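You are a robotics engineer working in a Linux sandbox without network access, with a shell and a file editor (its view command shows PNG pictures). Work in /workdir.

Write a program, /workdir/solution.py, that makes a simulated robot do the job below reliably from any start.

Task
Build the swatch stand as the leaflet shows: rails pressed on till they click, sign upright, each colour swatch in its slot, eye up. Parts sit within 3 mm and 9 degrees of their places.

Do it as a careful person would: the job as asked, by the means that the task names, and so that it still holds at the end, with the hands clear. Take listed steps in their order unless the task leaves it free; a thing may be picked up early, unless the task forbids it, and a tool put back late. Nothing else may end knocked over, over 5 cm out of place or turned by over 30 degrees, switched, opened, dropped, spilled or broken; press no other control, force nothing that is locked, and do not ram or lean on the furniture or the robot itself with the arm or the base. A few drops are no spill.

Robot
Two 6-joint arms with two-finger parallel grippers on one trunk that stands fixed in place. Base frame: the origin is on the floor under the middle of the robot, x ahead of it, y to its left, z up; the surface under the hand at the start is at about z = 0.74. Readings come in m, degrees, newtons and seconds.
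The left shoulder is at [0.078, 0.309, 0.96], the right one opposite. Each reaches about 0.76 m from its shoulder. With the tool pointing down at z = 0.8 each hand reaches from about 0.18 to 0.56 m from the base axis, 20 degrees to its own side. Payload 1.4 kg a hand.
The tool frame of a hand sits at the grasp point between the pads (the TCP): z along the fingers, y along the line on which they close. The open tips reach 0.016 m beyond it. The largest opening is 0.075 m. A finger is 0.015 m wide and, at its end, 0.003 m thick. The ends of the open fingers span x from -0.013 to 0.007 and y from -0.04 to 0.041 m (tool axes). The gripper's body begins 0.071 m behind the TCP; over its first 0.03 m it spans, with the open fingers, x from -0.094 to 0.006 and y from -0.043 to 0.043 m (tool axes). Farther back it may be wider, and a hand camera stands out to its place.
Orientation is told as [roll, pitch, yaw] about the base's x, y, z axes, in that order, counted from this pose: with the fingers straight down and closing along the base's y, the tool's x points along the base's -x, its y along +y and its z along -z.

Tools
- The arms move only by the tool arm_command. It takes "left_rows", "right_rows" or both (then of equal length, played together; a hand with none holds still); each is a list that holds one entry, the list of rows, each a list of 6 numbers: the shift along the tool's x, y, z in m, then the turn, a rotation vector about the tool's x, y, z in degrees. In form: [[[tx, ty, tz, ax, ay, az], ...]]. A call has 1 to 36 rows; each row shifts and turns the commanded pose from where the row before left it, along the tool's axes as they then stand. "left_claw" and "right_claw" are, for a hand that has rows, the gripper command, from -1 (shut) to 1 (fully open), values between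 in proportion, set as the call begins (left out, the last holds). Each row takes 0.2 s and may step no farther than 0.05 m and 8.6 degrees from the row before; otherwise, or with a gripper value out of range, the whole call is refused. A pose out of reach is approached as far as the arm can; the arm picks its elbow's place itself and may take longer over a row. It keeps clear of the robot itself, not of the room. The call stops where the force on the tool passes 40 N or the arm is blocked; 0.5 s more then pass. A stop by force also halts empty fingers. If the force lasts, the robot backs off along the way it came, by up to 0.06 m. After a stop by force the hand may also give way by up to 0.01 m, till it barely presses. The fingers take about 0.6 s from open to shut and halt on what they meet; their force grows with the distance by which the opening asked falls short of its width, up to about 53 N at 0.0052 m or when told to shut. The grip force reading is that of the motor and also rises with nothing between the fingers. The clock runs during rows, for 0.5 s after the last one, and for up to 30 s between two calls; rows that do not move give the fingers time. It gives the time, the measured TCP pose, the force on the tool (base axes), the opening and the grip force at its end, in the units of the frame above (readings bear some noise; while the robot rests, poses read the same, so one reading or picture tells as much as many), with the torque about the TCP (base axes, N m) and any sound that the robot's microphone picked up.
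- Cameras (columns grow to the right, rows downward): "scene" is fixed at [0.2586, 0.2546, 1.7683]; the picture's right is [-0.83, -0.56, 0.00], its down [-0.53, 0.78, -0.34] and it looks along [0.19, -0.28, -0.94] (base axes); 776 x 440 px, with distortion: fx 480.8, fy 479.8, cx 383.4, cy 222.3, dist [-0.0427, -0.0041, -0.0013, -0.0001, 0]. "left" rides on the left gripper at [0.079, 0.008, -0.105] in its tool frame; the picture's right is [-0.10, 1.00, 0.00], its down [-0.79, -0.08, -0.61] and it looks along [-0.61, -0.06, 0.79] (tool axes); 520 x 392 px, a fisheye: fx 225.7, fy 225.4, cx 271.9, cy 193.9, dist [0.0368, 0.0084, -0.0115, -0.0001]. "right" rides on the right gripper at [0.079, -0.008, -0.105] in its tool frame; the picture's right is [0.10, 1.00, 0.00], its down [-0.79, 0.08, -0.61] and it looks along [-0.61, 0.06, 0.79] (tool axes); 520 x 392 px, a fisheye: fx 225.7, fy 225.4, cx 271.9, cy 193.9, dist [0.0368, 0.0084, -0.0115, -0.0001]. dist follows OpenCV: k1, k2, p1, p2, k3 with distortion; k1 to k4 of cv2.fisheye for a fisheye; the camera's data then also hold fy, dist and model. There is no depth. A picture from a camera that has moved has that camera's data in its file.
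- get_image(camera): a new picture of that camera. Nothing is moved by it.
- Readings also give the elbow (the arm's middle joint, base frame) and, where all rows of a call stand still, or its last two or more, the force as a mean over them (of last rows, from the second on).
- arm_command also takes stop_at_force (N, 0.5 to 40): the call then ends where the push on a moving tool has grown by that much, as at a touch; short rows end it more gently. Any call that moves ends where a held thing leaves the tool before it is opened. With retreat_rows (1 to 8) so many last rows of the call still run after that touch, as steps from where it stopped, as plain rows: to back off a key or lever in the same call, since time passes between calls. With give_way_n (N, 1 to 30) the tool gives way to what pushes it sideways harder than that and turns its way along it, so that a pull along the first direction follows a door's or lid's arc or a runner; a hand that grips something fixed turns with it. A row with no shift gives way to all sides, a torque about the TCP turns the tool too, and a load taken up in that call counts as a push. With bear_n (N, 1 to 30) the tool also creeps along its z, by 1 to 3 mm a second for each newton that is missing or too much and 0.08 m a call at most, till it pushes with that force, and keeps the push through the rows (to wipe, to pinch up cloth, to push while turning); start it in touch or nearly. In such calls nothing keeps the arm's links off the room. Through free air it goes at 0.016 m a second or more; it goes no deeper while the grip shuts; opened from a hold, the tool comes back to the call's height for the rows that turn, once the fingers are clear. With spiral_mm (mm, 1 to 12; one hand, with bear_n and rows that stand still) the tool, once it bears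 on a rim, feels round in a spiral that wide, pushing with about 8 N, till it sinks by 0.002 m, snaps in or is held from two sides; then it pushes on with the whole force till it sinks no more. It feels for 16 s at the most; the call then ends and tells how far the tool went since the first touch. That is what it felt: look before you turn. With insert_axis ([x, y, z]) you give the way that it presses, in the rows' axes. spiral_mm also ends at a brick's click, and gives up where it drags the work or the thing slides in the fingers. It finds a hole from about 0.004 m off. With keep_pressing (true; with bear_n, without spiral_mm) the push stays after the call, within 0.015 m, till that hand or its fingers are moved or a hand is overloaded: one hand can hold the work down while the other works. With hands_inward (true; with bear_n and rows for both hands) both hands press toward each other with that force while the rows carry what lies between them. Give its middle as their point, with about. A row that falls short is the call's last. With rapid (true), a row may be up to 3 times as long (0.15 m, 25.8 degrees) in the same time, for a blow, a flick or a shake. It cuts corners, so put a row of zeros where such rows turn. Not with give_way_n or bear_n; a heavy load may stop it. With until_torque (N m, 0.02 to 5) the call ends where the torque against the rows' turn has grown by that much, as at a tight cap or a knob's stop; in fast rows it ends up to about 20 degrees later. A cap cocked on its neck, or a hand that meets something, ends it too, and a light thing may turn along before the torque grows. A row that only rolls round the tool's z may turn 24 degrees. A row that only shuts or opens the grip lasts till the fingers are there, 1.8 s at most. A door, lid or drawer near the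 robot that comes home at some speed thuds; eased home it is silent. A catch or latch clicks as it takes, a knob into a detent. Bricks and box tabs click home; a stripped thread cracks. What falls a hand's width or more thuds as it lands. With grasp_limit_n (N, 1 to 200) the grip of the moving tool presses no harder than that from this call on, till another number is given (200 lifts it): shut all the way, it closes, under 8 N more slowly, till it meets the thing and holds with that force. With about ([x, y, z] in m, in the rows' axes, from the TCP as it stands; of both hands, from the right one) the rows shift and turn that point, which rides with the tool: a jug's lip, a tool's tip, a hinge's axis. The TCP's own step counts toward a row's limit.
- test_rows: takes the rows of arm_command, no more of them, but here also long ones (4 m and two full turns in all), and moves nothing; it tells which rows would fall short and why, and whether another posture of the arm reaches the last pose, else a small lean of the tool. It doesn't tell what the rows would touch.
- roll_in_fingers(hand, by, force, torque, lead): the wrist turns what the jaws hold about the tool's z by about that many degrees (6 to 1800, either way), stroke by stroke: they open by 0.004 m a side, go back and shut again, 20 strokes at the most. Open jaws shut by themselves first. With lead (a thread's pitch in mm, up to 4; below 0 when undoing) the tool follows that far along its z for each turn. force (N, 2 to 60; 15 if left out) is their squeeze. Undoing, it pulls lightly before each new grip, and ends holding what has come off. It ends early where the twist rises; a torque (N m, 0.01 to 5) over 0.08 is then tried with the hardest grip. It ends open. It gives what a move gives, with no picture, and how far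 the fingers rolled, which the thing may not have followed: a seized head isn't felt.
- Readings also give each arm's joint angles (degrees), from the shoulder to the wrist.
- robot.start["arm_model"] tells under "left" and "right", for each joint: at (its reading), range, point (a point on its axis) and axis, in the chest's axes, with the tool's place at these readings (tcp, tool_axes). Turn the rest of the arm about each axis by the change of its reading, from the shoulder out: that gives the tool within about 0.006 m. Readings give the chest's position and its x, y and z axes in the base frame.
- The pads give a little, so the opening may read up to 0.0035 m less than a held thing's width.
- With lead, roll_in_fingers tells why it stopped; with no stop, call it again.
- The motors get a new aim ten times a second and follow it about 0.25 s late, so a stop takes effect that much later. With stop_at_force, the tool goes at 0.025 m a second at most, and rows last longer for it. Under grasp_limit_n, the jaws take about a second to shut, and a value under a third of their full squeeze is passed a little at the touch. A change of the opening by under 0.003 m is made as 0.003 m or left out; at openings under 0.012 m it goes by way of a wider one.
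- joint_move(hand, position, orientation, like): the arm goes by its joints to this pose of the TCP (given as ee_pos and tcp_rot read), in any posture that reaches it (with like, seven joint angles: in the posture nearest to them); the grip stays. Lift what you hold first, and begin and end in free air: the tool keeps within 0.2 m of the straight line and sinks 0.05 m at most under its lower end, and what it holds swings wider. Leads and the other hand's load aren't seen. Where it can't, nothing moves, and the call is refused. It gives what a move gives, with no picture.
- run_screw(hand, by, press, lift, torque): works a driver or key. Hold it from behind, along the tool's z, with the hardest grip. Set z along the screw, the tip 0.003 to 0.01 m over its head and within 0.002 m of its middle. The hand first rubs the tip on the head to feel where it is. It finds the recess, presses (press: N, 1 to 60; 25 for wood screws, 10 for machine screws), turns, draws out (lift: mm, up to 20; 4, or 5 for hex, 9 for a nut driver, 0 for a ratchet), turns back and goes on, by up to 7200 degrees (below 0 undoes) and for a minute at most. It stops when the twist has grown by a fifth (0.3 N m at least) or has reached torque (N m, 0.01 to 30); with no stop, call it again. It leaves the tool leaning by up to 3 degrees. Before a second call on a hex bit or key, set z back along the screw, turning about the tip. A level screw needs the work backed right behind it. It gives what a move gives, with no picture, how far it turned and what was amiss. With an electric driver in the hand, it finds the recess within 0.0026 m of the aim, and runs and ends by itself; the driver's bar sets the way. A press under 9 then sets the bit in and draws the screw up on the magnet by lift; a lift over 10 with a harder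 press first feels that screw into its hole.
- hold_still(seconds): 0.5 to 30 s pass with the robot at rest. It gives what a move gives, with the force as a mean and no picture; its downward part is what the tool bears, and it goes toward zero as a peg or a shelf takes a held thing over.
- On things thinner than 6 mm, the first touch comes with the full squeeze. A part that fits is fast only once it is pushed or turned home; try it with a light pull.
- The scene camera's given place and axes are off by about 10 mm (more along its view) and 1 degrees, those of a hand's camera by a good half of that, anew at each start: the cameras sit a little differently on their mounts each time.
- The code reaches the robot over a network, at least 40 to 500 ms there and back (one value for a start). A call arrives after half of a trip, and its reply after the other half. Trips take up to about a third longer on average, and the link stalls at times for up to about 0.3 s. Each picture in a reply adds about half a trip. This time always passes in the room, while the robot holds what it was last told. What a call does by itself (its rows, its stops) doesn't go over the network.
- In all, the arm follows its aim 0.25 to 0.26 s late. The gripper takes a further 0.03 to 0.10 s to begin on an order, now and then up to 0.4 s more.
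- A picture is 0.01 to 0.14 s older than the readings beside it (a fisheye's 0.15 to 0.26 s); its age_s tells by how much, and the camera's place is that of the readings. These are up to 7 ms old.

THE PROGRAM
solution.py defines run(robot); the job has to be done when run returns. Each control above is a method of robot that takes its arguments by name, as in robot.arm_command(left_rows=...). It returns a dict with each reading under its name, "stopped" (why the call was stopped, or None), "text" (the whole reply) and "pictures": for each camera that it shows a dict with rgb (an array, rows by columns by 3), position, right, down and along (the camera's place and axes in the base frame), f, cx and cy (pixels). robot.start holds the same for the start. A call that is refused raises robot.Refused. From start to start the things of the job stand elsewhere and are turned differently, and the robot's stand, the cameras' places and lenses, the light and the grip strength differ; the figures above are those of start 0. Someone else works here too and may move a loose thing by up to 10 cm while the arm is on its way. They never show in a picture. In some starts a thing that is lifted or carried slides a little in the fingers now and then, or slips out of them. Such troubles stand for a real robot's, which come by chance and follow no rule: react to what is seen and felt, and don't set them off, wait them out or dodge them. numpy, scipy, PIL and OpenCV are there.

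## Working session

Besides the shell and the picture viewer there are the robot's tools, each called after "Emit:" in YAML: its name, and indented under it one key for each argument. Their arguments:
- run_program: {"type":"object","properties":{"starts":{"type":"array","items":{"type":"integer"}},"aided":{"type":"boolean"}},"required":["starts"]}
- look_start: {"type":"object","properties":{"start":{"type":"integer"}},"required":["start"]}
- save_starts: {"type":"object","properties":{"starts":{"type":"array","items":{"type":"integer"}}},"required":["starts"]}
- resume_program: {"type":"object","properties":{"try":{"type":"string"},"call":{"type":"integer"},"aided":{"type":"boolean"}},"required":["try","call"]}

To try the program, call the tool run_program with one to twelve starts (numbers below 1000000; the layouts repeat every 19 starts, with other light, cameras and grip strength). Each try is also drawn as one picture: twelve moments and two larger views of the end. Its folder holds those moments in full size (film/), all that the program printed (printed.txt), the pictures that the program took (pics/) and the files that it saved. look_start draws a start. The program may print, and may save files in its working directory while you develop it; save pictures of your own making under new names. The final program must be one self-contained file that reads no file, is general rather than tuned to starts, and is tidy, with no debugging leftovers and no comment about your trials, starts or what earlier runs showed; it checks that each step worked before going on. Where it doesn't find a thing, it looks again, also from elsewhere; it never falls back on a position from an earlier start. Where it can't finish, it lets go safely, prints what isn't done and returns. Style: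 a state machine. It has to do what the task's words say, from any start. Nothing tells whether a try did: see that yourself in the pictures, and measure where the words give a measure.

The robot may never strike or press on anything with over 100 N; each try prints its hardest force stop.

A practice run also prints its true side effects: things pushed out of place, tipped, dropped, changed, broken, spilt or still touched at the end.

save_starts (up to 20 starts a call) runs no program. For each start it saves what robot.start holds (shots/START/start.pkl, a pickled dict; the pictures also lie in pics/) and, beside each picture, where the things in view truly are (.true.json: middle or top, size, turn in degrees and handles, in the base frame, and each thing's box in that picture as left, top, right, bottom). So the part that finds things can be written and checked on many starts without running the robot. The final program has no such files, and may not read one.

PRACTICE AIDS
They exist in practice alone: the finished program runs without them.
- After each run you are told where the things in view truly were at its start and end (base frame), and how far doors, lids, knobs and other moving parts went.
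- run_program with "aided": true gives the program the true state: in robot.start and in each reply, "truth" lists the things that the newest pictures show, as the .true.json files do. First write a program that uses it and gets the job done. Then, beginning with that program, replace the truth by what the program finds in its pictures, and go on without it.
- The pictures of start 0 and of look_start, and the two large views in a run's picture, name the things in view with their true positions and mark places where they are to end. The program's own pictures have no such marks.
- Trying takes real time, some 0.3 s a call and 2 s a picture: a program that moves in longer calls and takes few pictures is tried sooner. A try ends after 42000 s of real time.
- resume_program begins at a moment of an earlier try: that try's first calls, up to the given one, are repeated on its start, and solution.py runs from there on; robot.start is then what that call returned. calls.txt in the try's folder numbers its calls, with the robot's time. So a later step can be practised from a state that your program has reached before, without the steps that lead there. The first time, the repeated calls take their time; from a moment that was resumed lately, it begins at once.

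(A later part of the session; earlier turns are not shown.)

```bash
cd /workdir; cat src/b_rig.py
```

```text
from a_base import *

# ---------------------------------------------------------------- moving and looking

TIPS = np.array([3.0, 0.0, 14.0])
STILL = [0.0] * 6
DRAG = 0.15
EASE = np.array([1, 2, 3, 2, 1]) / 9
PUSHED = spread((1.5, 1.5, 0), (0, 0, 0.6))
STORED = spread(2, 0.5)


class Trouble(Exception):
    """A step did not come out as it should; a thing may be lost and have to be found anew."""

    def __init__(self, message, lost=None):
        super().__init__(message)
        self.lost = lost


def between(A, B, step, turn):
    """Poses on the straight way from A to B, the last one being B."""
    shift, angle = distance(A, B)
    count = int(max(1, np.ceil(shift / step), np.ceil(angle / turn)))
    return [nudged(A, difference(A, B) * k / count) for k in range(1, count + 1)]


def eased(poses):
    """The same way in steps that grow at its start and shrink at its end, so that the soft joints do not swing."""
    shares = np.cumsum(np.convolve(np.ones(len(poses) - 1), EASE))
    steps = np.minimum(shares.astype(int), len(poses) - 2)
    return [nudged(poses[k], difference(poses[k], poses[k + 1]) * (share - k)) for k, share in zip(steps, shares)]


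def row_between(A, B):
    step = inv(A) @ B
    return [*map(float, step[:3, 3] / 1000), *map(float, Rotation.from_matrix(step[:3, :3]).as_rotvec(degrees=True))]


def tips_at(position, yaw=0, lean=0, tilt=0):
    """The tool pose that puts the middle of the fingertips at a place."""
    return tool_pose(position, yaw, lean, tilt) @ pose(-TIPS)


def looking_at(target, yaw, lean=25, reach=200):
    """The tool pose whose camera sees a place well clear of the fingers."""
    return tool_pose(target, yaw, lean) @ pose((0.31 * reach - 79, 0, 105 - 0.95 * reach))


@cache
def gripper_points(opening):
    """Points on the fingers, the gripper's body and its camera, in the tool's axes."""
    points = []
    for z in np.r_[15, 12:-61:-4]:
        rear, front = np.interp(-z, (-15, 24, 60), (-1.5, -38, -72)), np.interp(-z, (-15, -12), (3, 7.4))
        thick = np.interp(-z, (-15, 14, 52, 60), (2.5, 7.6, 23.4, 26))
        points += [(x, side * (opening / 2 + y), z) for x in np.linspace(rear, front, int((front - rear) / 4) + 2)
                   for y in (0, thick) for side in (-1, 1)]
    points += product(np.linspace(-94, 7, 9), np.linspace(-45, 45, 9), (-66,))
    points += product(np.linspace(55, 100, 4), (-25, 0, 25), (-85,))
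    return np.array(points)


def clearance(points, bodies, level=TABLE_Z):
    """Least distance from the points to the table's level and to the boxes of the bodies (below 0: inside)."""
    least = points[:, 2].min() - level
    for body in bodies:
        local = apply(inv(body.T), points)
        near = (np.maximum(body.low.min(0)[:3] - local, local - body.high.max(0)[:3]) < 25).all(1)
        if near.any():
            out = body.outside(points[near])
            least = min(least, (np.linalg.norm(np.maximum(out, 0), axis=2) + np.minimum(out.max(2), 0)).min())
    return least


class Rig:
    """The robot's two arms and cameras, and the things that have been found so far."""

    def __init__(self, robot):
        self.robot, self.belief, self.scene, self.unseen = robot, Belief(), [], []
        self.arms = [Arm(name, self.belief, robot.start) for name in ("left", "right")]
        self.stations = [Frame(self.belief) for _ in range(6)]
        self.reply, self.clicks, self.hands_gap = robot.start, 0, 185

    def note(self, *words):
        pass

    def other(self, arm):
        return self.arms[1 - self.arms.index(arm)]

    def play(self, arm, commands, opening=None, rest=3, **options):
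        """Runs an arm through commanded poses. Returns whether it got to the last one."""
        if opening is not None:
            options[arm.name + "_claw"] = float(np.clip(opening / 37.5 - 1, -1, 1))
        poses = [arm.command]
        for T in commands:
            poses += between(poses[-1], T, 48, 8.4)
        poses += [poses[-1]] * rest
        for first in range(0, len(poses) - 1, 36):
            some = poses[first:first + 37]
            rows = [STILL if A is B else row_between(A, B) for A, B in zip(some, some[1:])]
            self.reply = self.robot.arm_command(**{arm.name + "_rows": [rows]}, **options)
            arrived = self.take_reply(arm, some)
            if not arrived:
                break
        if arm.held and opening is None and arm.opening < arm.grip_width / 2:
            part, arm.held = arm.held, None
            part.put(None, part.T, np.zeros(6))
            raise Trouble(f"the {part.name} slipped out of the fingers", part)
        if "meet the other arm" in self.reply["text"]:
            self.hands_gap += 15
            raise Trouble("the arms are in each other's way")
        return arrived

    def take_reply(self, arm, poses):
        """Notes the readings, any click, and the pose that the arm is now commanded to."""
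        for each in self.arms:
            each.read(self.reply)
        self.clicks += bool(re.search("heard:.*(snap|click)", self.reply["text"]))
        short = re.search(r"out of reach.*?row (\d+).*?short by ([\d.]+) m and ([\d.]+)", self.reply["text"])
        if self.reply["stopped"]:
            arm.command, arm.heading = arm.reading, np.zeros(6)
        elif short:
            A, B = poses[int(short[1]) - 1], poses[int(short[1])]
            shift, angle = distance(A, B)
            missing = (1000 * float(short[2]) + 5 * float(short[3])) / (shift + 5 * angle + 1e-6)
            arm.command, arm.astray = nudged(A, difference(A, B) * max(0, 1 - missing)), True
        else:
            arm.command = poses[-1]
        return not (self.reply["stopped"] or short)

    def move(self, arm, *targets, pace=30, free=True, load=0, **options):
        """Takes the true tool through the targets on straight lines, leading each joint by its friction.
        With a load (N), the held part bears down and is dragged along."""
        poses, commands, start = [arm.T], [], arm.joints
        for T in targets:
            poses += between(poses[-1], T, pace, pace / 5)
        joints = start
        for before, T in zip(poses, poses[1:]):
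            goal = arm.aim(T)
            arm.heading = np.where(np.abs(goal - joints) > 0.04, np.sign(goal - joints), arm.heading)
            lead = arm.heading * (arm.friction + BACKLASH) + arm.slack
            if load:
                lead += arm.wind_up(load * (DRAG * unit((T - before)[:3, 3] + 1e-9) - UP), arm.held.T[:3, 3])
            commands.append(arm.commanded(goal + lead))
            start, joints = joints, goal
        arrived = self.play(arm, eased([arm.command, *commands]), **options)
        if arrived and free and not load and not arm.astray:
            arm.learn_lag(arm.joints - start)
        return arrived

    def push(self, arm, forces):
        """Presses the fingertips straight down with each force (N) in turn."""
        commands = [arm.commanded(arm.joints + arm.wind_up(-force * UP, apply(arm.T, TIPS))) for force in forces]
        self.play(arm, [shifted(T, (max(0, 2 - frame_room(T)), 0, 0)) for T in commands])
        arm.heading = np.zeros(6)

    def outline(self, arm, opening):
        """Points on a gripper and on what it holds, in the tool's axes."""
        load = [apply(arm.held.mean, arm.held.points[::6])] if arm.held else []
        return np.vstack([gripper_points(round(opening)), *load])

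    def obstacles(self, arm):
        return [body for body in self.scene + self.unseen if body is not arm.held]

    def travel(self, arm, goal, opening=None):
        """Goes to a pose by the joints, as far over and in front of the things on the table as needed."""
        points, things, plans = self.outline(arm, max(opening or 0, arm.opening)), self.obstacles(arm), []
        start = arm.T
        enough = min(20, *(clearance(apply(T, points), things) - 2 for T in (start, goal)))
        for rise, back in sorted(product((0, 30, 60, 100), (0, 50, 100, 160)), key=sum):
            top = max(start[2, 3], goal[2, 3]) + rise
            stops = [shifted(T, (-np.clip(T[0, 3] - 380, 0, back), 0, top - T[2, 3])) for T in (start, goal)] if rise + back else []
            if any(arm.room(T) < 1 for T in stops):
                continue
            joints = [arm.inverse(T)[0] for T in (start, *stops, goal)]
            way = [arm.chain(q)[0] for a, b in zip(joints, joints[1:])
                   for q in np.linspace(a, b, int(np.abs(b - a).max() / 4) + 2)[1:]][:-1] + [goal]
            plans.append((min(min(clearance(apply(T, points), things), 20 + frame_room(T)) for T in way), way))
            if plans[-1][0] >= enough:
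                break
        self.move(arm, *max(plans, key=lambda plan: plan[0])[1], pace=45, opening=opening)
        if self.reply["stopped"] or distance(arm.T, goal)[0] > 40:
            raise Trouble("the arm was stopped on its way")
        if arm.astray:
            self.recommand(arm)

    def recommand(self, arm):
        """Gives an arm its commanded pose outright, which is only roughly known once a row has fallen short."""
        angles = Rotation.from_matrix(arm.command[:3, :3] @ TOOL_DOWN).as_euler("xyz", degrees=True)
        arm.astray = False
        self.reply = self.robot.joint_move(hand=arm.name, position=(arm.command[:3, 3] / 1000).tolist(),
                                           orientation=angles.tolist(), like=list(self.reply[arm.name + "_joint angles"]))
        self.take_reply(arm, [arm.command] * 2)

    def within_reach(self, arm, T):
        """The pose, drawn back toward the shoulder until it is well within reach."""
        for _ in range(40):
            if min(arm.inverse(T)[1], arm.inverse(arm.chain(arm.aim(T))[0])[1]) >= 2 and arm.aim(T)[2] >= 40:
                break
            T = shifted(T, 4 * unit((arm.base - T[:3, 3]) * (1, 1, 0)))
        return T

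    def watch(self, arm, target):
        """Brings a hand's camera to its own side of a place, out of the other hand's way."""
        T = tool_pose(target + (-80, 205 * arm.side, 85), -25 * arm.side, 25) @ pose((-79, 0, 105))
        gap = arm.side * (arm.chain(arm.aim(T))[0] - self.other(arm).reading)[1, 3]
        T = shifted(T, (0, arm.side * max(0, self.hands_gap - gap), 0))
        if distance(arm.T, T)[0] > 25 or arm.side * (T - arm.T)[1, 3] > 8:
            self.travel(arm, T, 0)

    def settle(self, arm, T, within=1.0, tries=3):
        """Repeats a move until the readings are at its goal."""
        for _ in range(tries):
            shift, angle = distance(arm.T, T)
            if shift < within and angle < within / 2:
                return
            self.move(arm, T)

    def grip(self, arm, opening, **options):
        self.play(arm, [], opening, rest=1, **options)

    def look(self, arm):
        """A picture taken once the arm has come to rest."""
        for _ in range(3):
            time.sleep(0.3)
            picture = self.robot.get_image(camera=arm.name)["pictures"][arm.name]
            if distance(camera_pose(picture), arm.reading @ arm.mount)[0] < 2.5:
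                break
            self.play(arm, [])
        view, other = View(arm, picture, self.scene), self.other(arm)
        if np.linalg.norm((other.T - arm.T)[:3, 3]) < 300:
            points = gripper_points(round(other.opening))
            _, y, z = points.T
            for piece in (z < -55, (z > -61) & (y <= 0), (z > -61) & (y >= 0)):
                view.hide(apply(other.T, points[piece]))
        view.take_tints([body for body in self.scene if body.kind == "swatch"], self.scene)
        return view

    def store(self, view, parent=None):
        """Keeps a picture usable after the hand has moved on, by giving its camera a frame of its own."""
        station = self.stations.pop(0)
        station.put(parent, inv(parent.T) @ view.camera.T if parent else view.camera.T, STORED)
        view.camera = station
        self.stations.append(station)
        return view

    def see(self, view, *bodies, need=0.4):
        """Fits bodies to a view. Returns the agreement, or 0 if it is less than needed."""
        score = fit(view, bodies, lambda: Marks.on_bodies(view, bodies, self.scene), need)
        return score * (score >= need)

    def follow(self, view, bodies, sigmas, pivot=None):
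        """Like see, but while the fit is poor allows for ever wider motions of the first body."""
        start, before, best, result = self.belief.save(), bodies[0].mean, 0.0, None
        for sigma in sigmas:
            bodies[0].loosen(sigma, pivot)
            score = self.see(view, *bodies)
            shift, angle = distance(before, bodies[0].mean)
            if score > max(best + 0.06, 0.35 + min(shift + angle, 30) / 80):
                best, result = score, self.belief.save()
            self.belief.restore(start)
            if best > 0.72:
                break
        self.belief.restore(result or start)
        return best

    def other_way_up(self, view, part, margin):
        """Turns the estimate of a part over if a rail's slots ask for that, or else if it explains more edges by a margin.
        Returns whether it did."""
        start, results = self.belief.save(), []
        agree = slots_agree(view, part, self.scene) if part.kind == "rail" else None
        for turned in (False, True) if agree is None else (not agree,):
            if turned:
                part.turn_over()
            part.loosen(spread(1, 1))
            if self.see(view, part, need=0.5) or agree is not None:
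                results.append((Marks.on_bodies(view, [part], self.scene).evidence() - margin * turned, turned, self.belief.save()))
            self.belief.restore(start)
        self.note("turn", agree, [r[:2] for r in results])
        _, turned, result = max(results, key=lambda result: result[0], default=(0, False, start))
        self.belief.restore(result)
        return turned

    def keep_track(self, view, bodies):
        """Fits something that stands free, with what sits in it, to a view. While the fit is poor, allows that it
        was pushed, that the arm is off, and that it stands elsewhere. Raises Trouble if it does, or is not found."""
        body, start, before = bodies[0], self.belief.save(), bodies[0].T
        best, result = 0.0, None
        for doubt in (None, "pushed", "arm", "moved"):
            body.loosen(PUSHED * (doubt == "pushed"))
            self.belief.loosen(view.arm.block[12:], 6 * PLAY_SIGMA * (doubt == "arm"))
            if doubt == "moved":
                poses = [pose(before[:3, 3], rz(turn) @ before[:3, :3]) for turn in range(-24, 25, 4)]
                hunt([view], body, self.scene, poses, grid(110, 110, 5, 5), 0.5)
            else:
                self.see(view, *bodies, need=0.05)
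            marks = Marks.on_bodies(view, bodies, self.scene)
            evidence = marks.evidence()
            if evidence > max(1.07 * best + 5, 0.12 * len(marks)):
                best, result = evidence, self.belief.save()
                self.note("track", doubt, evidence, len(marks)) if doubt else None
            self.belief.restore(start)
            if result and marks.score() > {None: 0.72, "pushed": 0.55}.get(doubt, 1):
                break
        if not result:
            raise Trouble(f"the {body.name} is not where it was", body)
        self.belief.restore(result)
        if np.any(np.greater(distance(before, body.T), (15, 6))):
            raise Trouble(f"the {body.name} has moved")
```

```bash
cd /workdir; sed -n 1,520p src/a_base.py
```

```text
"""Builds the swatch stand: rails on the plinth, swatches in their slots, sign in the ridge.

Lengths are in mm and angles in degrees unless a name says otherwise. Both hand cameras feed one
Kalman filter that holds the poses of all parts and the errors of the arms; a state machine (Job)
picks, places and checks one part after the other.
"""
import re
import time
from copy import copy
from functools import cache
from itertools import product

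import cv2
import numpy as np
from scipy.optimize import linear_sum_assignment
from scipy.spatial.transform import Rotation

# ---------------------------------------------------------------- geometry

UP = np.array([0.0, 0.0, 1.0])
TOOL_DOWN = np.diag([-1.0, 1.0, -1.0])
TABLE_Z = 740.0


def rx(angle):
    c, s = np.cos(np.radians(angle)), np.sin(np.radians(angle))
    return np.array([[1, 0, 0], [0, c, -s], [0, s, c]])


def ry(angle):
    c, s = np.cos(np.radians(angle)), np.sin(np.radians(angle))
    return np.array([[c, 0, s], [0, 1, 0], [-s, 0, c]])


def rz(angle):
    c, s = np.cos(np.radians(angle)), np.sin(np.radians(angle))
    return np.array([[c, -s, 0], [s, c, 0], [0, 0, 1]])


def unit(vector):
    return vector / np.linalg.norm(vector)


def pose(position=(0, 0, 0), rotation=np.eye(3)):
    T = np.eye(4)
    T[:3, :3], T[:3, 3] = rotation, position
    return T


def inv(T):
    return pose(-T[:3, :3].T @ T[:3, 3], T[:3, :3].T)


def apply(T, points):
    return np.asarray(points, float) @ T[:3, :3].T + T[:3, 3]


def shifted(T, shift):
    return pose(T[:3, 3] + shift, T[:3, :3])


def nudged(T, step):
    """T shifted by step[:3] and turned about its own origin by step[3:] (rad), in its parent's axes."""
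    return pose(T[:3, 3] + step[:3], Rotation.from_rotvec(step[3:]).as_matrix() @ T[:3, :3])


def difference(A, B):
    """The step for which nudged(A, step) is B."""
    return np.r_[B[:3, 3] - A[:3, 3], Rotation.from_matrix(B[:3, :3] @ A[:3, :3].T).as_rotvec()]


def distance(A, B):
    step = difference(A, B)
    return np.linalg.norm(step[:3]), np.degrees(np.linalg.norm(step[3:]))


def yaw_of(T):
    return np.degrees(np.arctan2(T[1, 0], T[0, 0]))


def wrap(angle, period=360):
    return (angle + period / 2) % period - period / 2


def tool_pose(position, yaw=0, lean=0, tilt=0):
    """A tool pointing down, leaning its tips away from its camera and tilted across the jaws."""
    return pose(position, rz(yaw) @ rx(tilt) @ ry(-lean) @ TOOL_DOWN)


def ring(corners):
    """Each corner of a closed outline with the next one."""
    return zip(corners, corners[1:] + corners[:1])


def spread(shift, turn):
    """Six standard deviations (mm, rad) from one or three values each in mm and degrees."""
    return np.r_[np.broadcast_to(shift, 3), np.radians(np.broadcast_to(turn, 3))]


def frame_twists(origin, axes):
    """World twists (velocity at the world origin, turn) of shifts along and turns about given axes."""
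    return np.block([[axes, np.cross(origin, axes.T).T], [np.zeros((3, 3)), axes]])


# ---------------------------------------------------------------- estimation

class Belief:
    """Joint covariance of everything that is estimated; each owner keeps its own mean."""

    def __init__(self):
        self.cov = np.zeros((0, 0))
        self.owners = []

    def add(self, owner, sigma):
        start = len(self.cov)
        owner.block = np.arange(start, start + len(sigma))
        self.cov = np.pad(self.cov, (0, len(sigma)))
        self.owners.append(owner)
        self.loosen(owner.block, sigma)

    def loosen(self, block, sigma):
        self.cov[block, block] += np.square(sigma)

    def fade(self, block, keep, sigma):
        """Keeps only a share of what is known of a block and fills up with a fresh prior."""
        keep = np.broadcast_to(keep, len(block))
        self.cov[block] *= keep[:, None]
        self.cov[:, block] *= keep
        self.loosen(block, sigma * np.sqrt(1 - keep ** 2))

    def shift(self, step):
        for owner in self.owners:
            if step[owner.block].any():
                owner.nudge(step[owner.block])

    def save(self):
        return self.cov.copy(), [(owner.parent, owner.mean) for owner in self.owners]

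    def restore(self, saved):
        self.cov = saved[0].copy()
        for owner, (parent, mean) in zip(self.owners, saved[1]):
            owner.parent, owner.mean = parent, mean


class Frame:
    """An estimated pose (mean) in a parent frame; no parent means the robot's base."""

    def __init__(self, belief, parent=None, mean=np.eye(4), sigma=np.zeros(6)):
        self.belief, self.parent, self.mean = belief, parent, mean
        belief.add(self, sigma)

    @property
    def T(self):
        return self.parent.T @ self.mean if self.parent else self.mean

    def nudge(self, step):
        self.mean = nudged(self.mean, step)

    def put(self, parent, mean, sigma):
        self.parent, self.mean = parent, mean
        self.belief.fade(self.block, 0.0, sigma)

    def loosen(self, sigma, pivot=None):
        """Allows for a motion by shifts and by turns about a pivot, both in the parent's axes."""
        lever = np.zeros(3) if pivot is None else pivot - self.mean[:3, 3]
        motions = frame_twists(lever, np.eye(3)) * sigma
        self.belief.cov[np.ix_(self.block, self.block)] += motions @ motions.T

    def twists(self):
        """World twist of this frame for each entry of the belief."""
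        G = self.parent.twists() if self.parent else np.zeros((6, len(self.belief.cov)))
        G[:, self.block] = frame_twists(self.T[:3, 3], self.parent.T[:3, :3] if self.parent else np.eye(3))
        return G


# ---------------------------------------------------------------- arms

UPPER_ARM, FOREARM, FOREARM_BEND, WRIST_LINK = 264.0, 252.24, 13.76, 74.0
WRIST_TO_TCP = np.array([44.0, 0.0, 166.3])
STEADY_REACH = UPPER_ARM + FOREARM - 5
JOINT_LOW = np.array([-120, -88, 0, -88, -88, -118])
JOINT_HIGH = np.array([120, 118, 175, 88, 88, 118])
OFFSET_SIGMA = np.radians([1.0, 1.0, 1.0, 2.0, 2.5, 2.5])
SAG = np.radians([0.0, 0.0, 1.6, 2.9, 1.7, 0.0])
SAG_SIGMA = np.radians([0.0, 1.0, 1.5, 3.0, 3.0, 2.0])
PLAY_SIGMA = np.radians([0.1, 0.08, 0.1, 0.2, 0.3, 0.3])
BACKLASH = np.array([0.1, 0, 0, 0, 0, 0.04])
STIFFNESS = np.array([80, 80, 80, 10, 10, 10])
FRICTION_LAG = np.array([0.25, 0.3, 0.25, 0.4, 0.4, 0.4])


def frame_room(T):
    """How far the hand's camera is in front of or above the robot's frame."""
    x, _, z = apply(T, (79, 0, -105))
    return max(x - 200, z - 870)


class Arm:
    """One arm: kinematics, latest readings, and the estimated difference between read and true joints.

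    The difference (mean, rad) is a fixed offset, a sag under the hand's weight and a changing play;
    the slack of the gears comes on top of it.
    """

    def __init__(self, name, belief, start):
        self.name, self.belief = name, belief
        self.side = 1 if name == "left" else -1
        self.base = np.array([60.0, 300.0 * self.side, 960.0])
        self.mean = np.r_[np.zeros(6), SAG, np.zeros(6)]
        belief.add(self, np.r_[OFFSET_SIGMA, SAG_SIGMA, PLAY_SIGMA])
        self.parent = self.joints = self.held = self.grip_width = self.cached = None
        self.slack, self.astray = np.zeros(6), False
        self.read(start)
        self.command, self.gain, self.sides = self.reading, np.ones(3, np.float32), np.tile(SIDE_LIGHT, (8, 1))
        self.droop, self.friction, self.heading = np.zeros(6), FRICTION_LAG.copy(), np.zeros(6)
        self.mount = inv(self.reading) @ camera_pose(start["pictures"][name])
        self.camera = Frame(belief, self, self.mount, spread((6, 4, 8), 0.5))

    def read(self, reply):
        roll, pitch, yaw = reply[self.name + "_tcp_rot"]
        self.reading = pose(1000 * np.array(reply[self.name + "_ee_pos"]), rz(yaw) @ ry(pitch) @ rx(roll) @ TOOL_DOWN)
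        self.opening = 1000 * reply[self.name + "_opening"]
        joints = self.inverse(self.reading)[0]
        if self.joints is not None:
            self.slack = np.clip(self.slack - (joints - self.joints), -BACKLASH, BACKLASH)
            self.forget_play(np.exp(-np.abs(joints - self.joints).mean() / 3 - np.abs(joints - self.joints) / 2))
        self.joints = joints

    def forget_play(self, keep):
        self.belief.fade(self.block[12:], keep, PLAY_SIGMA)
        self.mean = np.r_[self.mean[:12], self.mean[12:] * keep]

    def nudge(self, step):
        self.mean = self.mean + step

    def chain(self, q):
        """TCP pose, and a point on and the direction of each joint axis."""
        plane = rz(q[0])
        shoulder = self.base + plane[:, 0] * 20
        elbow = shoulder + plane @ ry(q[1]) @ UP * UPPER_ARM
        fold = elbow + plane @ ry(q[1] + q[2] - FOREARM_BEND) @ UP * FOREARM
        link = plane @ ry(q[1] + q[2] + q[3] - 180)
        wrist = fold - link[:, 2] * WRIST_LINK
        hand = link @ rx(q[4]) @ rz(q[5])
        T = pose(wrist + hand @ TOOL_DOWN @ WRIST_TO_TCP, hand @ TOOL_DOWN)
        points = np.array([self.base, shoulder, elbow, fold, wrist, wrist])
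        return T, points, np.array([UP, plane[:, 1], plane[:, 1], plane[:, 1], link[:, 0], hand[:, 2]])

    def inverse(self, T):
        """Joint angles for a TCP pose, and the room left to the nearest limit (mm of reach or degrees)."""
        wrist = T[:3, 3] - T[:3, :3] @ WRIST_TO_TCP - self.base
        azimuth = np.degrees(np.arctan2(wrist[1], wrist[0]))
        M = rz(-azimuth) @ T[:3, :3] @ TOOL_DOWN
        pitch = np.arctan2(M[0, 2], M[2, 2])
        out = np.hypot(*wrist[:2]) - 20 + WRIST_LINK * np.sin(pitch)
        high = wrist[2] + WRIST_LINK * np.cos(pitch)
        span = np.hypot(out, high)
        bend = np.arccos(np.clip((span ** 2 - UPPER_ARM ** 2 - FOREARM ** 2) / (2 * UPPER_ARM * FOREARM), -1, 1))
        shoulder = np.arctan2(out, high) - np.arctan2(FOREARM * np.sin(bend), UPPER_ARM + FOREARM * np.cos(bend))
        elbow = bend + np.radians(FOREARM_BEND)
        q = np.r_[azimuth, np.degrees([shoulder, elbow, pitch + np.pi - shoulder - elbow,
                                       np.arcsin(np.clip(-M[1, 2], -1, 1)), np.arctan2(M[1, 0], M[1, 1])])]
        return q, min(STEADY_REACH - span, (q - JOINT_LOW).min(), (JOINT_HIGH - q).min())

    def levers(self, q):
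        """Lever (m) of the hand's weight about each joint."""
        T, points, axes = self.chain(q)
        return (axes * np.cross(T[:3, 3] - 130 * T[:3, 2] - points, -UP)).sum(1) / 1000

    def error(self, q):
        return np.degrees(self.mean[:6] + self.mean[6:12] * self.levers(q) + self.mean[12:]) + self.slack

    @property
    def T(self):
        """Where the tool truly is."""
        if not self.cached or self.cached[0] is not self.joints or self.cached[1] is not self.mean:
            self.cached = self.joints, self.mean, self.chain(self.joints + self.error(self.joints))[0]
        return self.cached[2]

    def twists(self):
        _, points, axes = self.chain(self.joints + self.error(self.joints))
        joint = np.vstack([np.cross(points, axes).T, axes.T])
        G = np.zeros((6, len(self.belief.cov)))
        G[:, self.block] = np.hstack([joint, joint * self.levers(self.joints), joint])
        return G

    def aim(self, T):
        """The joint readings at which the tool truly is at T."""
        q = self.inverse(T)[0]
        return q - self.error(q)

    def commanded(self, q):
        """The pose to command so that the joints come to these readings, the elbow kept bent: near full
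        stretch the arm does not hold steady."""
        q = q + self.droop
        q = q + max(0, FOREARM_BEND + 14 - q[2]) * np.array([0, -0.49, 1, -0.51, 0, 0])
        return self.chain(np.clip(q, JOINT_LOW, JOINT_HIGH))[0]

    def wind_up(self, force, point):
        """How far the joints have to be commanded beyond their place to exert a force (N) at a point."""
        _, points, axes = self.chain(self.joints + self.error(self.joints))
        return np.degrees((axes * np.cross(point - points, force)).sum(1) / 1000 / STIFFNESS)

    def learn_lag(self, travel):
        """Splits what the joints fell short of their command into a droop and a friction part."""
        surprise = self.inverse(self.command)[0] - self.joints - self.droop - self.heading * self.friction
        surprise *= (travel * self.heading > 0.05) | (surprise * self.heading > 0)
        self.droop += 0.55 * surprise
        self.friction = np.clip(self.friction + 0.12 * surprise * self.heading, 0.1, 1.5)

    def room(self, T):
        """The least margin of a true tool pose to the joint limits, the reach and the robot's own frame."""
        q, room = self.inverse(T)
        if room < -10:
            return room
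        read = self.chain(q - self.error(q))[0]
        return min(room, self.inverse(read)[1], frame_room(read))


# ---------------------------------------------------------------- parts

COLOURS = dict(
    table=(174, 155, 120), tray=(172, 165, 146), wood=(218, 184, 132), plinth=(80, 80, 82), bevel=(58, 58, 58),
    steel=(150, 150, 152), sign=(228, 228, 228), finger=(70, 70, 72),
    white=(230, 230, 230), grey=(150, 155, 160), brown=(150, 108, 80), black=(58, 57, 55),
    green=(70, 160, 95), teal=(55, 162, 160), blue=(70, 108, 205), purple=(130, 85, 185),
    red=(198, 65, 60), orange=(238, 125, 55), yellow=(232, 198, 55), pink=(225, 118, 165))
SIDE_LIGHT = np.array([0.63, 0.59, 0.54])
OTHER_LIGHTS = np.array([(0.38, 0.35, 0.31), (1.15, 1.13, 1.1)])
SUNLIGHT = 1.25
ROWS = dict(high=("white", "grey", "brown", "black"), middle=("green", "teal", "blue", "purple"),
            low=("red", "orange", "yellow", "pink"))
RAIL_HEIGHT = dict(low=16, middle=32, high=48)
RAIL_Y = dict(low=-62, middle=-14, high=34)
SLOT_X, SLOT_DEPTH, RIDGE_DEPTH, CHAMFER = (-60, -20, 20, 60), 10, 14, 1.5
SLAB, RAIL_Z, RIDGE_TOP, RIDGE_Y, TENON_X, TENON_TOP = 13, 13.4, 27, 78.5, 87, 22
CORNER = 8
TRAY_FLOOR, STRIP_TOP, SIGN_STRIP_X = 4, 16, 100
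TRAY_PLACES = tuple(product((-85, -25), (-70, 0, 70)))


class Body(Frame):
    """A part made of convex pieces, with dark holes in top faces and the edges that cameras can follow.

    Its origin is the middle of its underside, x runs along it and z is up. Each piece lies between
    a low and a high bound along each of the normals, the first three of which are x, y and z.
    Its bars (a frame at the fingertips' height, and a width) are what it can be slid by.
    """

    def __init__(self, belief, name, slants=()):
        super().__init__(belief)
        self.name, self.kind, self.holder, self.seat = name, name, None, None
        self.normals = np.array([*np.eye(3), *slants])
        self.low, self.high = np.zeros((2, 0, len(self.normals)))
        self.colour, self.points, self.tangents = np.zeros((3, 0, 3))
        self.holes, self.bars = np.zeros((0, 6)), []

    def piece(self, corners, colour):
        bounds = np.array(corners) @ self.normals.T
        self.low, self.high = np.vstack([self.low, bounds.min(0)]), np.vstack([self.high, bounds.max(0)])
        self.colour = np.vstack([self.colour, COLOURS[colour]])

    def box(self, low, high, colour, edges="tvb"):
        """Adds a box with its top (t), vertical (v) and bottom (b) edges."""
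        self.piece([low, high], colour)
        corners = [(low[0], low[1]), (high[0], low[1]), (high[0], high[1]), (low[0], high[1])]
        for a, b in ring(corners):
            ends = dict(t=((*a, high[2]), (*b, high[2])), b=((*a, low[2]), (*b, low[2])),
                        v=((*a, low[2]), (*a, high[2])))
            for kind in edges:
                self.edge(*ends[kind])

    def turn_over(self):
        """Turns the estimate over about the part's length, which leaves its outline much the same."""
        self.mean = self.mean @ pose(self.height * UP, rx(180))

    def outside(self, points):
        """How far each point lies outside each piece's box along x, y and z (below 0: between its faces)."""
        local = apply(inv(self.T), points)[:, None]
        return np.maximum(self.low[:, :3] - local, local - self.high[:, :3])

    def hole(self, x, y, z, half_x, half_y, chamfer=CHAMFER):
        self.holes = np.vstack([self.holes, (x, y, z, half_x, half_y, chamfer)])
        for rim in {0, chamfer}:
            corners = [(x + i * (half_x + rim), y + j * (half_y + rim), z - chamfer + rim)
                       for i, j in ((-1, -1), (1, -1), (1, 1), (-1, 1))]
            for a, b in ring(corners):
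                self.edge(a, b, trim=0.5 + rim)

    def edge(self, a, b, step=2.0, trim=1.5):
        run = np.subtract(b, a, dtype=float)
        length = np.linalg.norm(run)
        count = max(1, round((length - 2 * trim) / step))
        along = trim + (np.arange(count) + 0.5) / count * (length - 2 * trim)
        self.points = np.vstack([self.points, a + along[:, None] * run / length])
        self.tangents = np.vstack([self.tangents, np.tile(run * step / length, (count, 1))])


def make_plinth(belief):
    body = Body(belief, "plinth")
    body.box((-105, -92, 5), (105, 92, SLAB - 2), "bevel", "tb")
    body.box((-103, -90, 3), (103, 90, SLAB), "plinth", "t")
    body.box((-95, RIDGE_Y - 9, SLAB), (95, RIDGE_Y + 9, RIDGE_TOP), "plinth", "tv")
    body.hole(0, RIDGE_Y, RIDGE_TOP, 85.4, 2.3)
    body.bars.append((pose((0, RIDGE_Y, SLAB + 3.5)), 18))
    for x, y in product((-TENON_X, TENON_X), RAIL_Y.values()):
        body.box((x - 5, y - 2, SLAB), (x + 5, y + 2, TENON_TOP - 0.6), "steel", "t")
    return body


def make_tray(belief):
    body = Body(belief, "tray")
    body.box((-127.5, -135, 0), (127.5, 135, TRAY_FLOOR), "tray", "")
    for a, b in (((-127.5, -135), (-127.5, 135)), ((-127.5, -135), (127.5, -135)), ((-127.5, 135), (127.5, 135))):
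        body.edge((*a, 0), (*b, 0))
    for side in (-1, 1):
        body.box((126 * side - 1.5, -135, TRAY_FLOOR), (126 * side + 1.5, 135, 12), "tray", "tb" if side < 0 else "")
        body.box((-127.5, 133.5 * side - 1.5, TRAY_FLOOR), (127.5, 133.5 * side + 1.5, 12), "tray", "tb")
    for x in sorted({x for x, _ in TRAY_PLACES}):
        body.box((x - 7, -105, TRAY_FLOOR), (x + 7, 105, STRIP_TOP), "tray")
        body.bars.append((pose((x, 0, TRAY_FLOOR + 3.5), rz(90)), 14))
    return body


def make_rail(belief, name):
    body = Body(belief, name + " rail")
    body.kind, body.height, body.width, body.depth = "rail", RAIL_HEIGHT[name], 22, TENON_TOP - RAIL_Z
    body.box((-99, -11, 0), (99, 11, body.height), "wood")
    for x in SLOT_X:
        body.hole(x, 0, body.height, 15.35, 2.3)
    for x in (-TENON_X, TENON_X):
        body.hole(x, 0, body.height, 5.9, 2.3)
    return body


def make_swatch(belief):
    body = Body(belief, "swatch", [ry(angle) @ UP for angle in (-60, -30, 30, 60)])
    body.kind, body.height, body.width, body.depth = "swatch", 50, 4, SLOT_DEPTH
    half = [(15, 0)] + [(15 - CORNER, 50 - CORNER) + CORNER / ry(15)[0, 0] * ry(angle)[::2, 2] for angle in (75, 45, 15)]
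    outline = half + [(-x, z) for x, z in half[::-1]]
    body.piece([(x, y, z) for x, z in outline for y in (-2, 2)], "grey")
    for (a, b), y in product(ring(outline), (-2, 2)):
        body.edge((a[0], y, a[1]), (b[0], y, b[1]), trim=0.06 * np.hypot(a[0] - b[0], a[1] - b[1]))
    return body


def make_sign(belief):
    body = Body(belief, "sign")
    body.kind, body.height, body.width, body.depth = "sign", 128, 4, RIDGE_DEPTH
    body.box((-85, -2, 0), (85, 2, 128), "sign")
    for z, names in zip((119.7, 108.5, 97.2), ROWS.values()):
        for x, name in zip((11, 30.5, 50, 69.5), names):
            corners = [(x + i * 8.5, -2.02, z + j * 5) for i, j in ((-1, -1), (1, -1), (1, 1), (-1, 1))]
            body.piece([*corners, (x, 0, z)], name)
            for a, b in ring(corners):
                body.edge(a, b, step=4)
    return body


def make_leaflet(belief):
    body = Body(belief, "leaflet")
    body.box((150, -215, 0), (330, 215, 300), "sign", "")
    return body


# ---------------------------------------------------------------- vision

OPPONENT = np.array([[1 / 3, 1 / 3, 1 / 3], [1.5, -1.5, 0], [0.9, 0.9, -1.8]], np.float32)
EDGE_NOISE = 0.35
ON_LEVEL = spread((5, 5, 0.3), (0.1, 0.1, 3))
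FACE_SPOTS = np.array(list(product((-9, -3, 3, 9), (0,), range(5, 46, 5))))
FINGER_OUTER = np.array([[7.2, 2.6, 13.6], [7.15, 5.35, -1], [7.25, 7.64, -14.2], [7.3, 15.9, -34], [7.3, 23.4, -52]])
FINGER_INNER = np.array([[-37.55, 1.58, -24], [-23.5, 0.5, -9], [-12.4, 0.05, 4], [-1.4, 0.17, 15]])
FINGER_TIP = np.array([[7.6, 0.9, 12.2], [7.4, 1.7, 12.85]])
FINGER_ROOT = np.array([[7.3, 27, -60], [7.3, 0, -60], [7.3, 0, 14], [-70, 4, -58]])


def camera_pose(picture):
    U, _, V = np.linalg.svd(np.array([picture["right"], picture["down"], picture["along"]]).T)
    return pose(1000 * np.array(picture["position"]), U @ V)


def sample(image, pixels):
    flat = pixels.reshape(-1, 2).astype(np.float32)
    grid = np.pad(flat, ((0, -len(flat) % 1024), (0, 0))).reshape(-1, 1024, 2)
    values = cv2.remap(image, grid, None, cv2.INTER_LINEAR, borderMode=cv2.BORDER_REPLICATE)
    return values.reshape(-1, 3)[:len(flat)].reshape(*pixels.shape[:-1], 3)


def cast(bodies, eye, rays, tints=()):
    """Range, colour and outward normal of what unit rays from the eye meet first.
    A body with a tint shows that colour all over, as a top face does."""
    reach = np.where(rays[:, 2] < -1e-3, (TABLE_Z - eye[2]) / np.minimum(rays[:, 2], -1e-3), 9e3)
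    colour, facing = np.tile(np.array(COLOURS["table"], float), (len(rays), 1)), np.tile(UP, (len(rays), 1))
    for body in bodies:
        T = body.T
        normals = T[:3, :3] @ body.normals.T
        start, way = (eye - T[:3, 3]) @ normals, rays @ normals
        way[np.abs(way) < 1e-9] = 1e-9
        a, b = (body.low.min(0) - start) / way, (body.high.max(0) - start) / way
        leave = np.maximum(a, b).min(1)
        near = np.nonzero((np.minimum(a, b).max(1) < np.minimum(leave, reach)) & (leave > 0))[0]
        if not len(near):
            continue
        a, b = (body.low - start) / way[near, None], (body.high - start) / way[near, None]
        walls = np.minimum(a, b)
        enter = walls.max(2)
        enter[(enter > np.maximum(a, b).min(2)) | (enter < 0)] = np.inf
        hit = np.nonzero(enter.min(1) < reach[near])[0]
        piece, near = enter[hit].argmin(1), near[hit]
        face, reach[near] = walls[hit, piece].argmax(1), enter[hit, piece]
        colour[near], facing[near] = body.colour[piece], -np.sign(way[near, face, None]) * normals.T[face]
        if body in tints:
            colour[near], facing[near] = tints[body], UP
        start, way = start[:3], way[:, :3]
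        off = (start + way[near] * reach[near, None])[:, None] - body.holes[:, :3]
        ray, hole = np.nonzero((np.abs(off[..., :2]) < body.holes[:, 3:5] + body.holes[:, 5:]).all(2) & (np.abs(off[..., 2]) < 1e-3))
        mouth = near[ray]
        deeper = body.holes[hole, 5] / np.abs(way[mouth, 2])
        reach[mouth] += deeper
```

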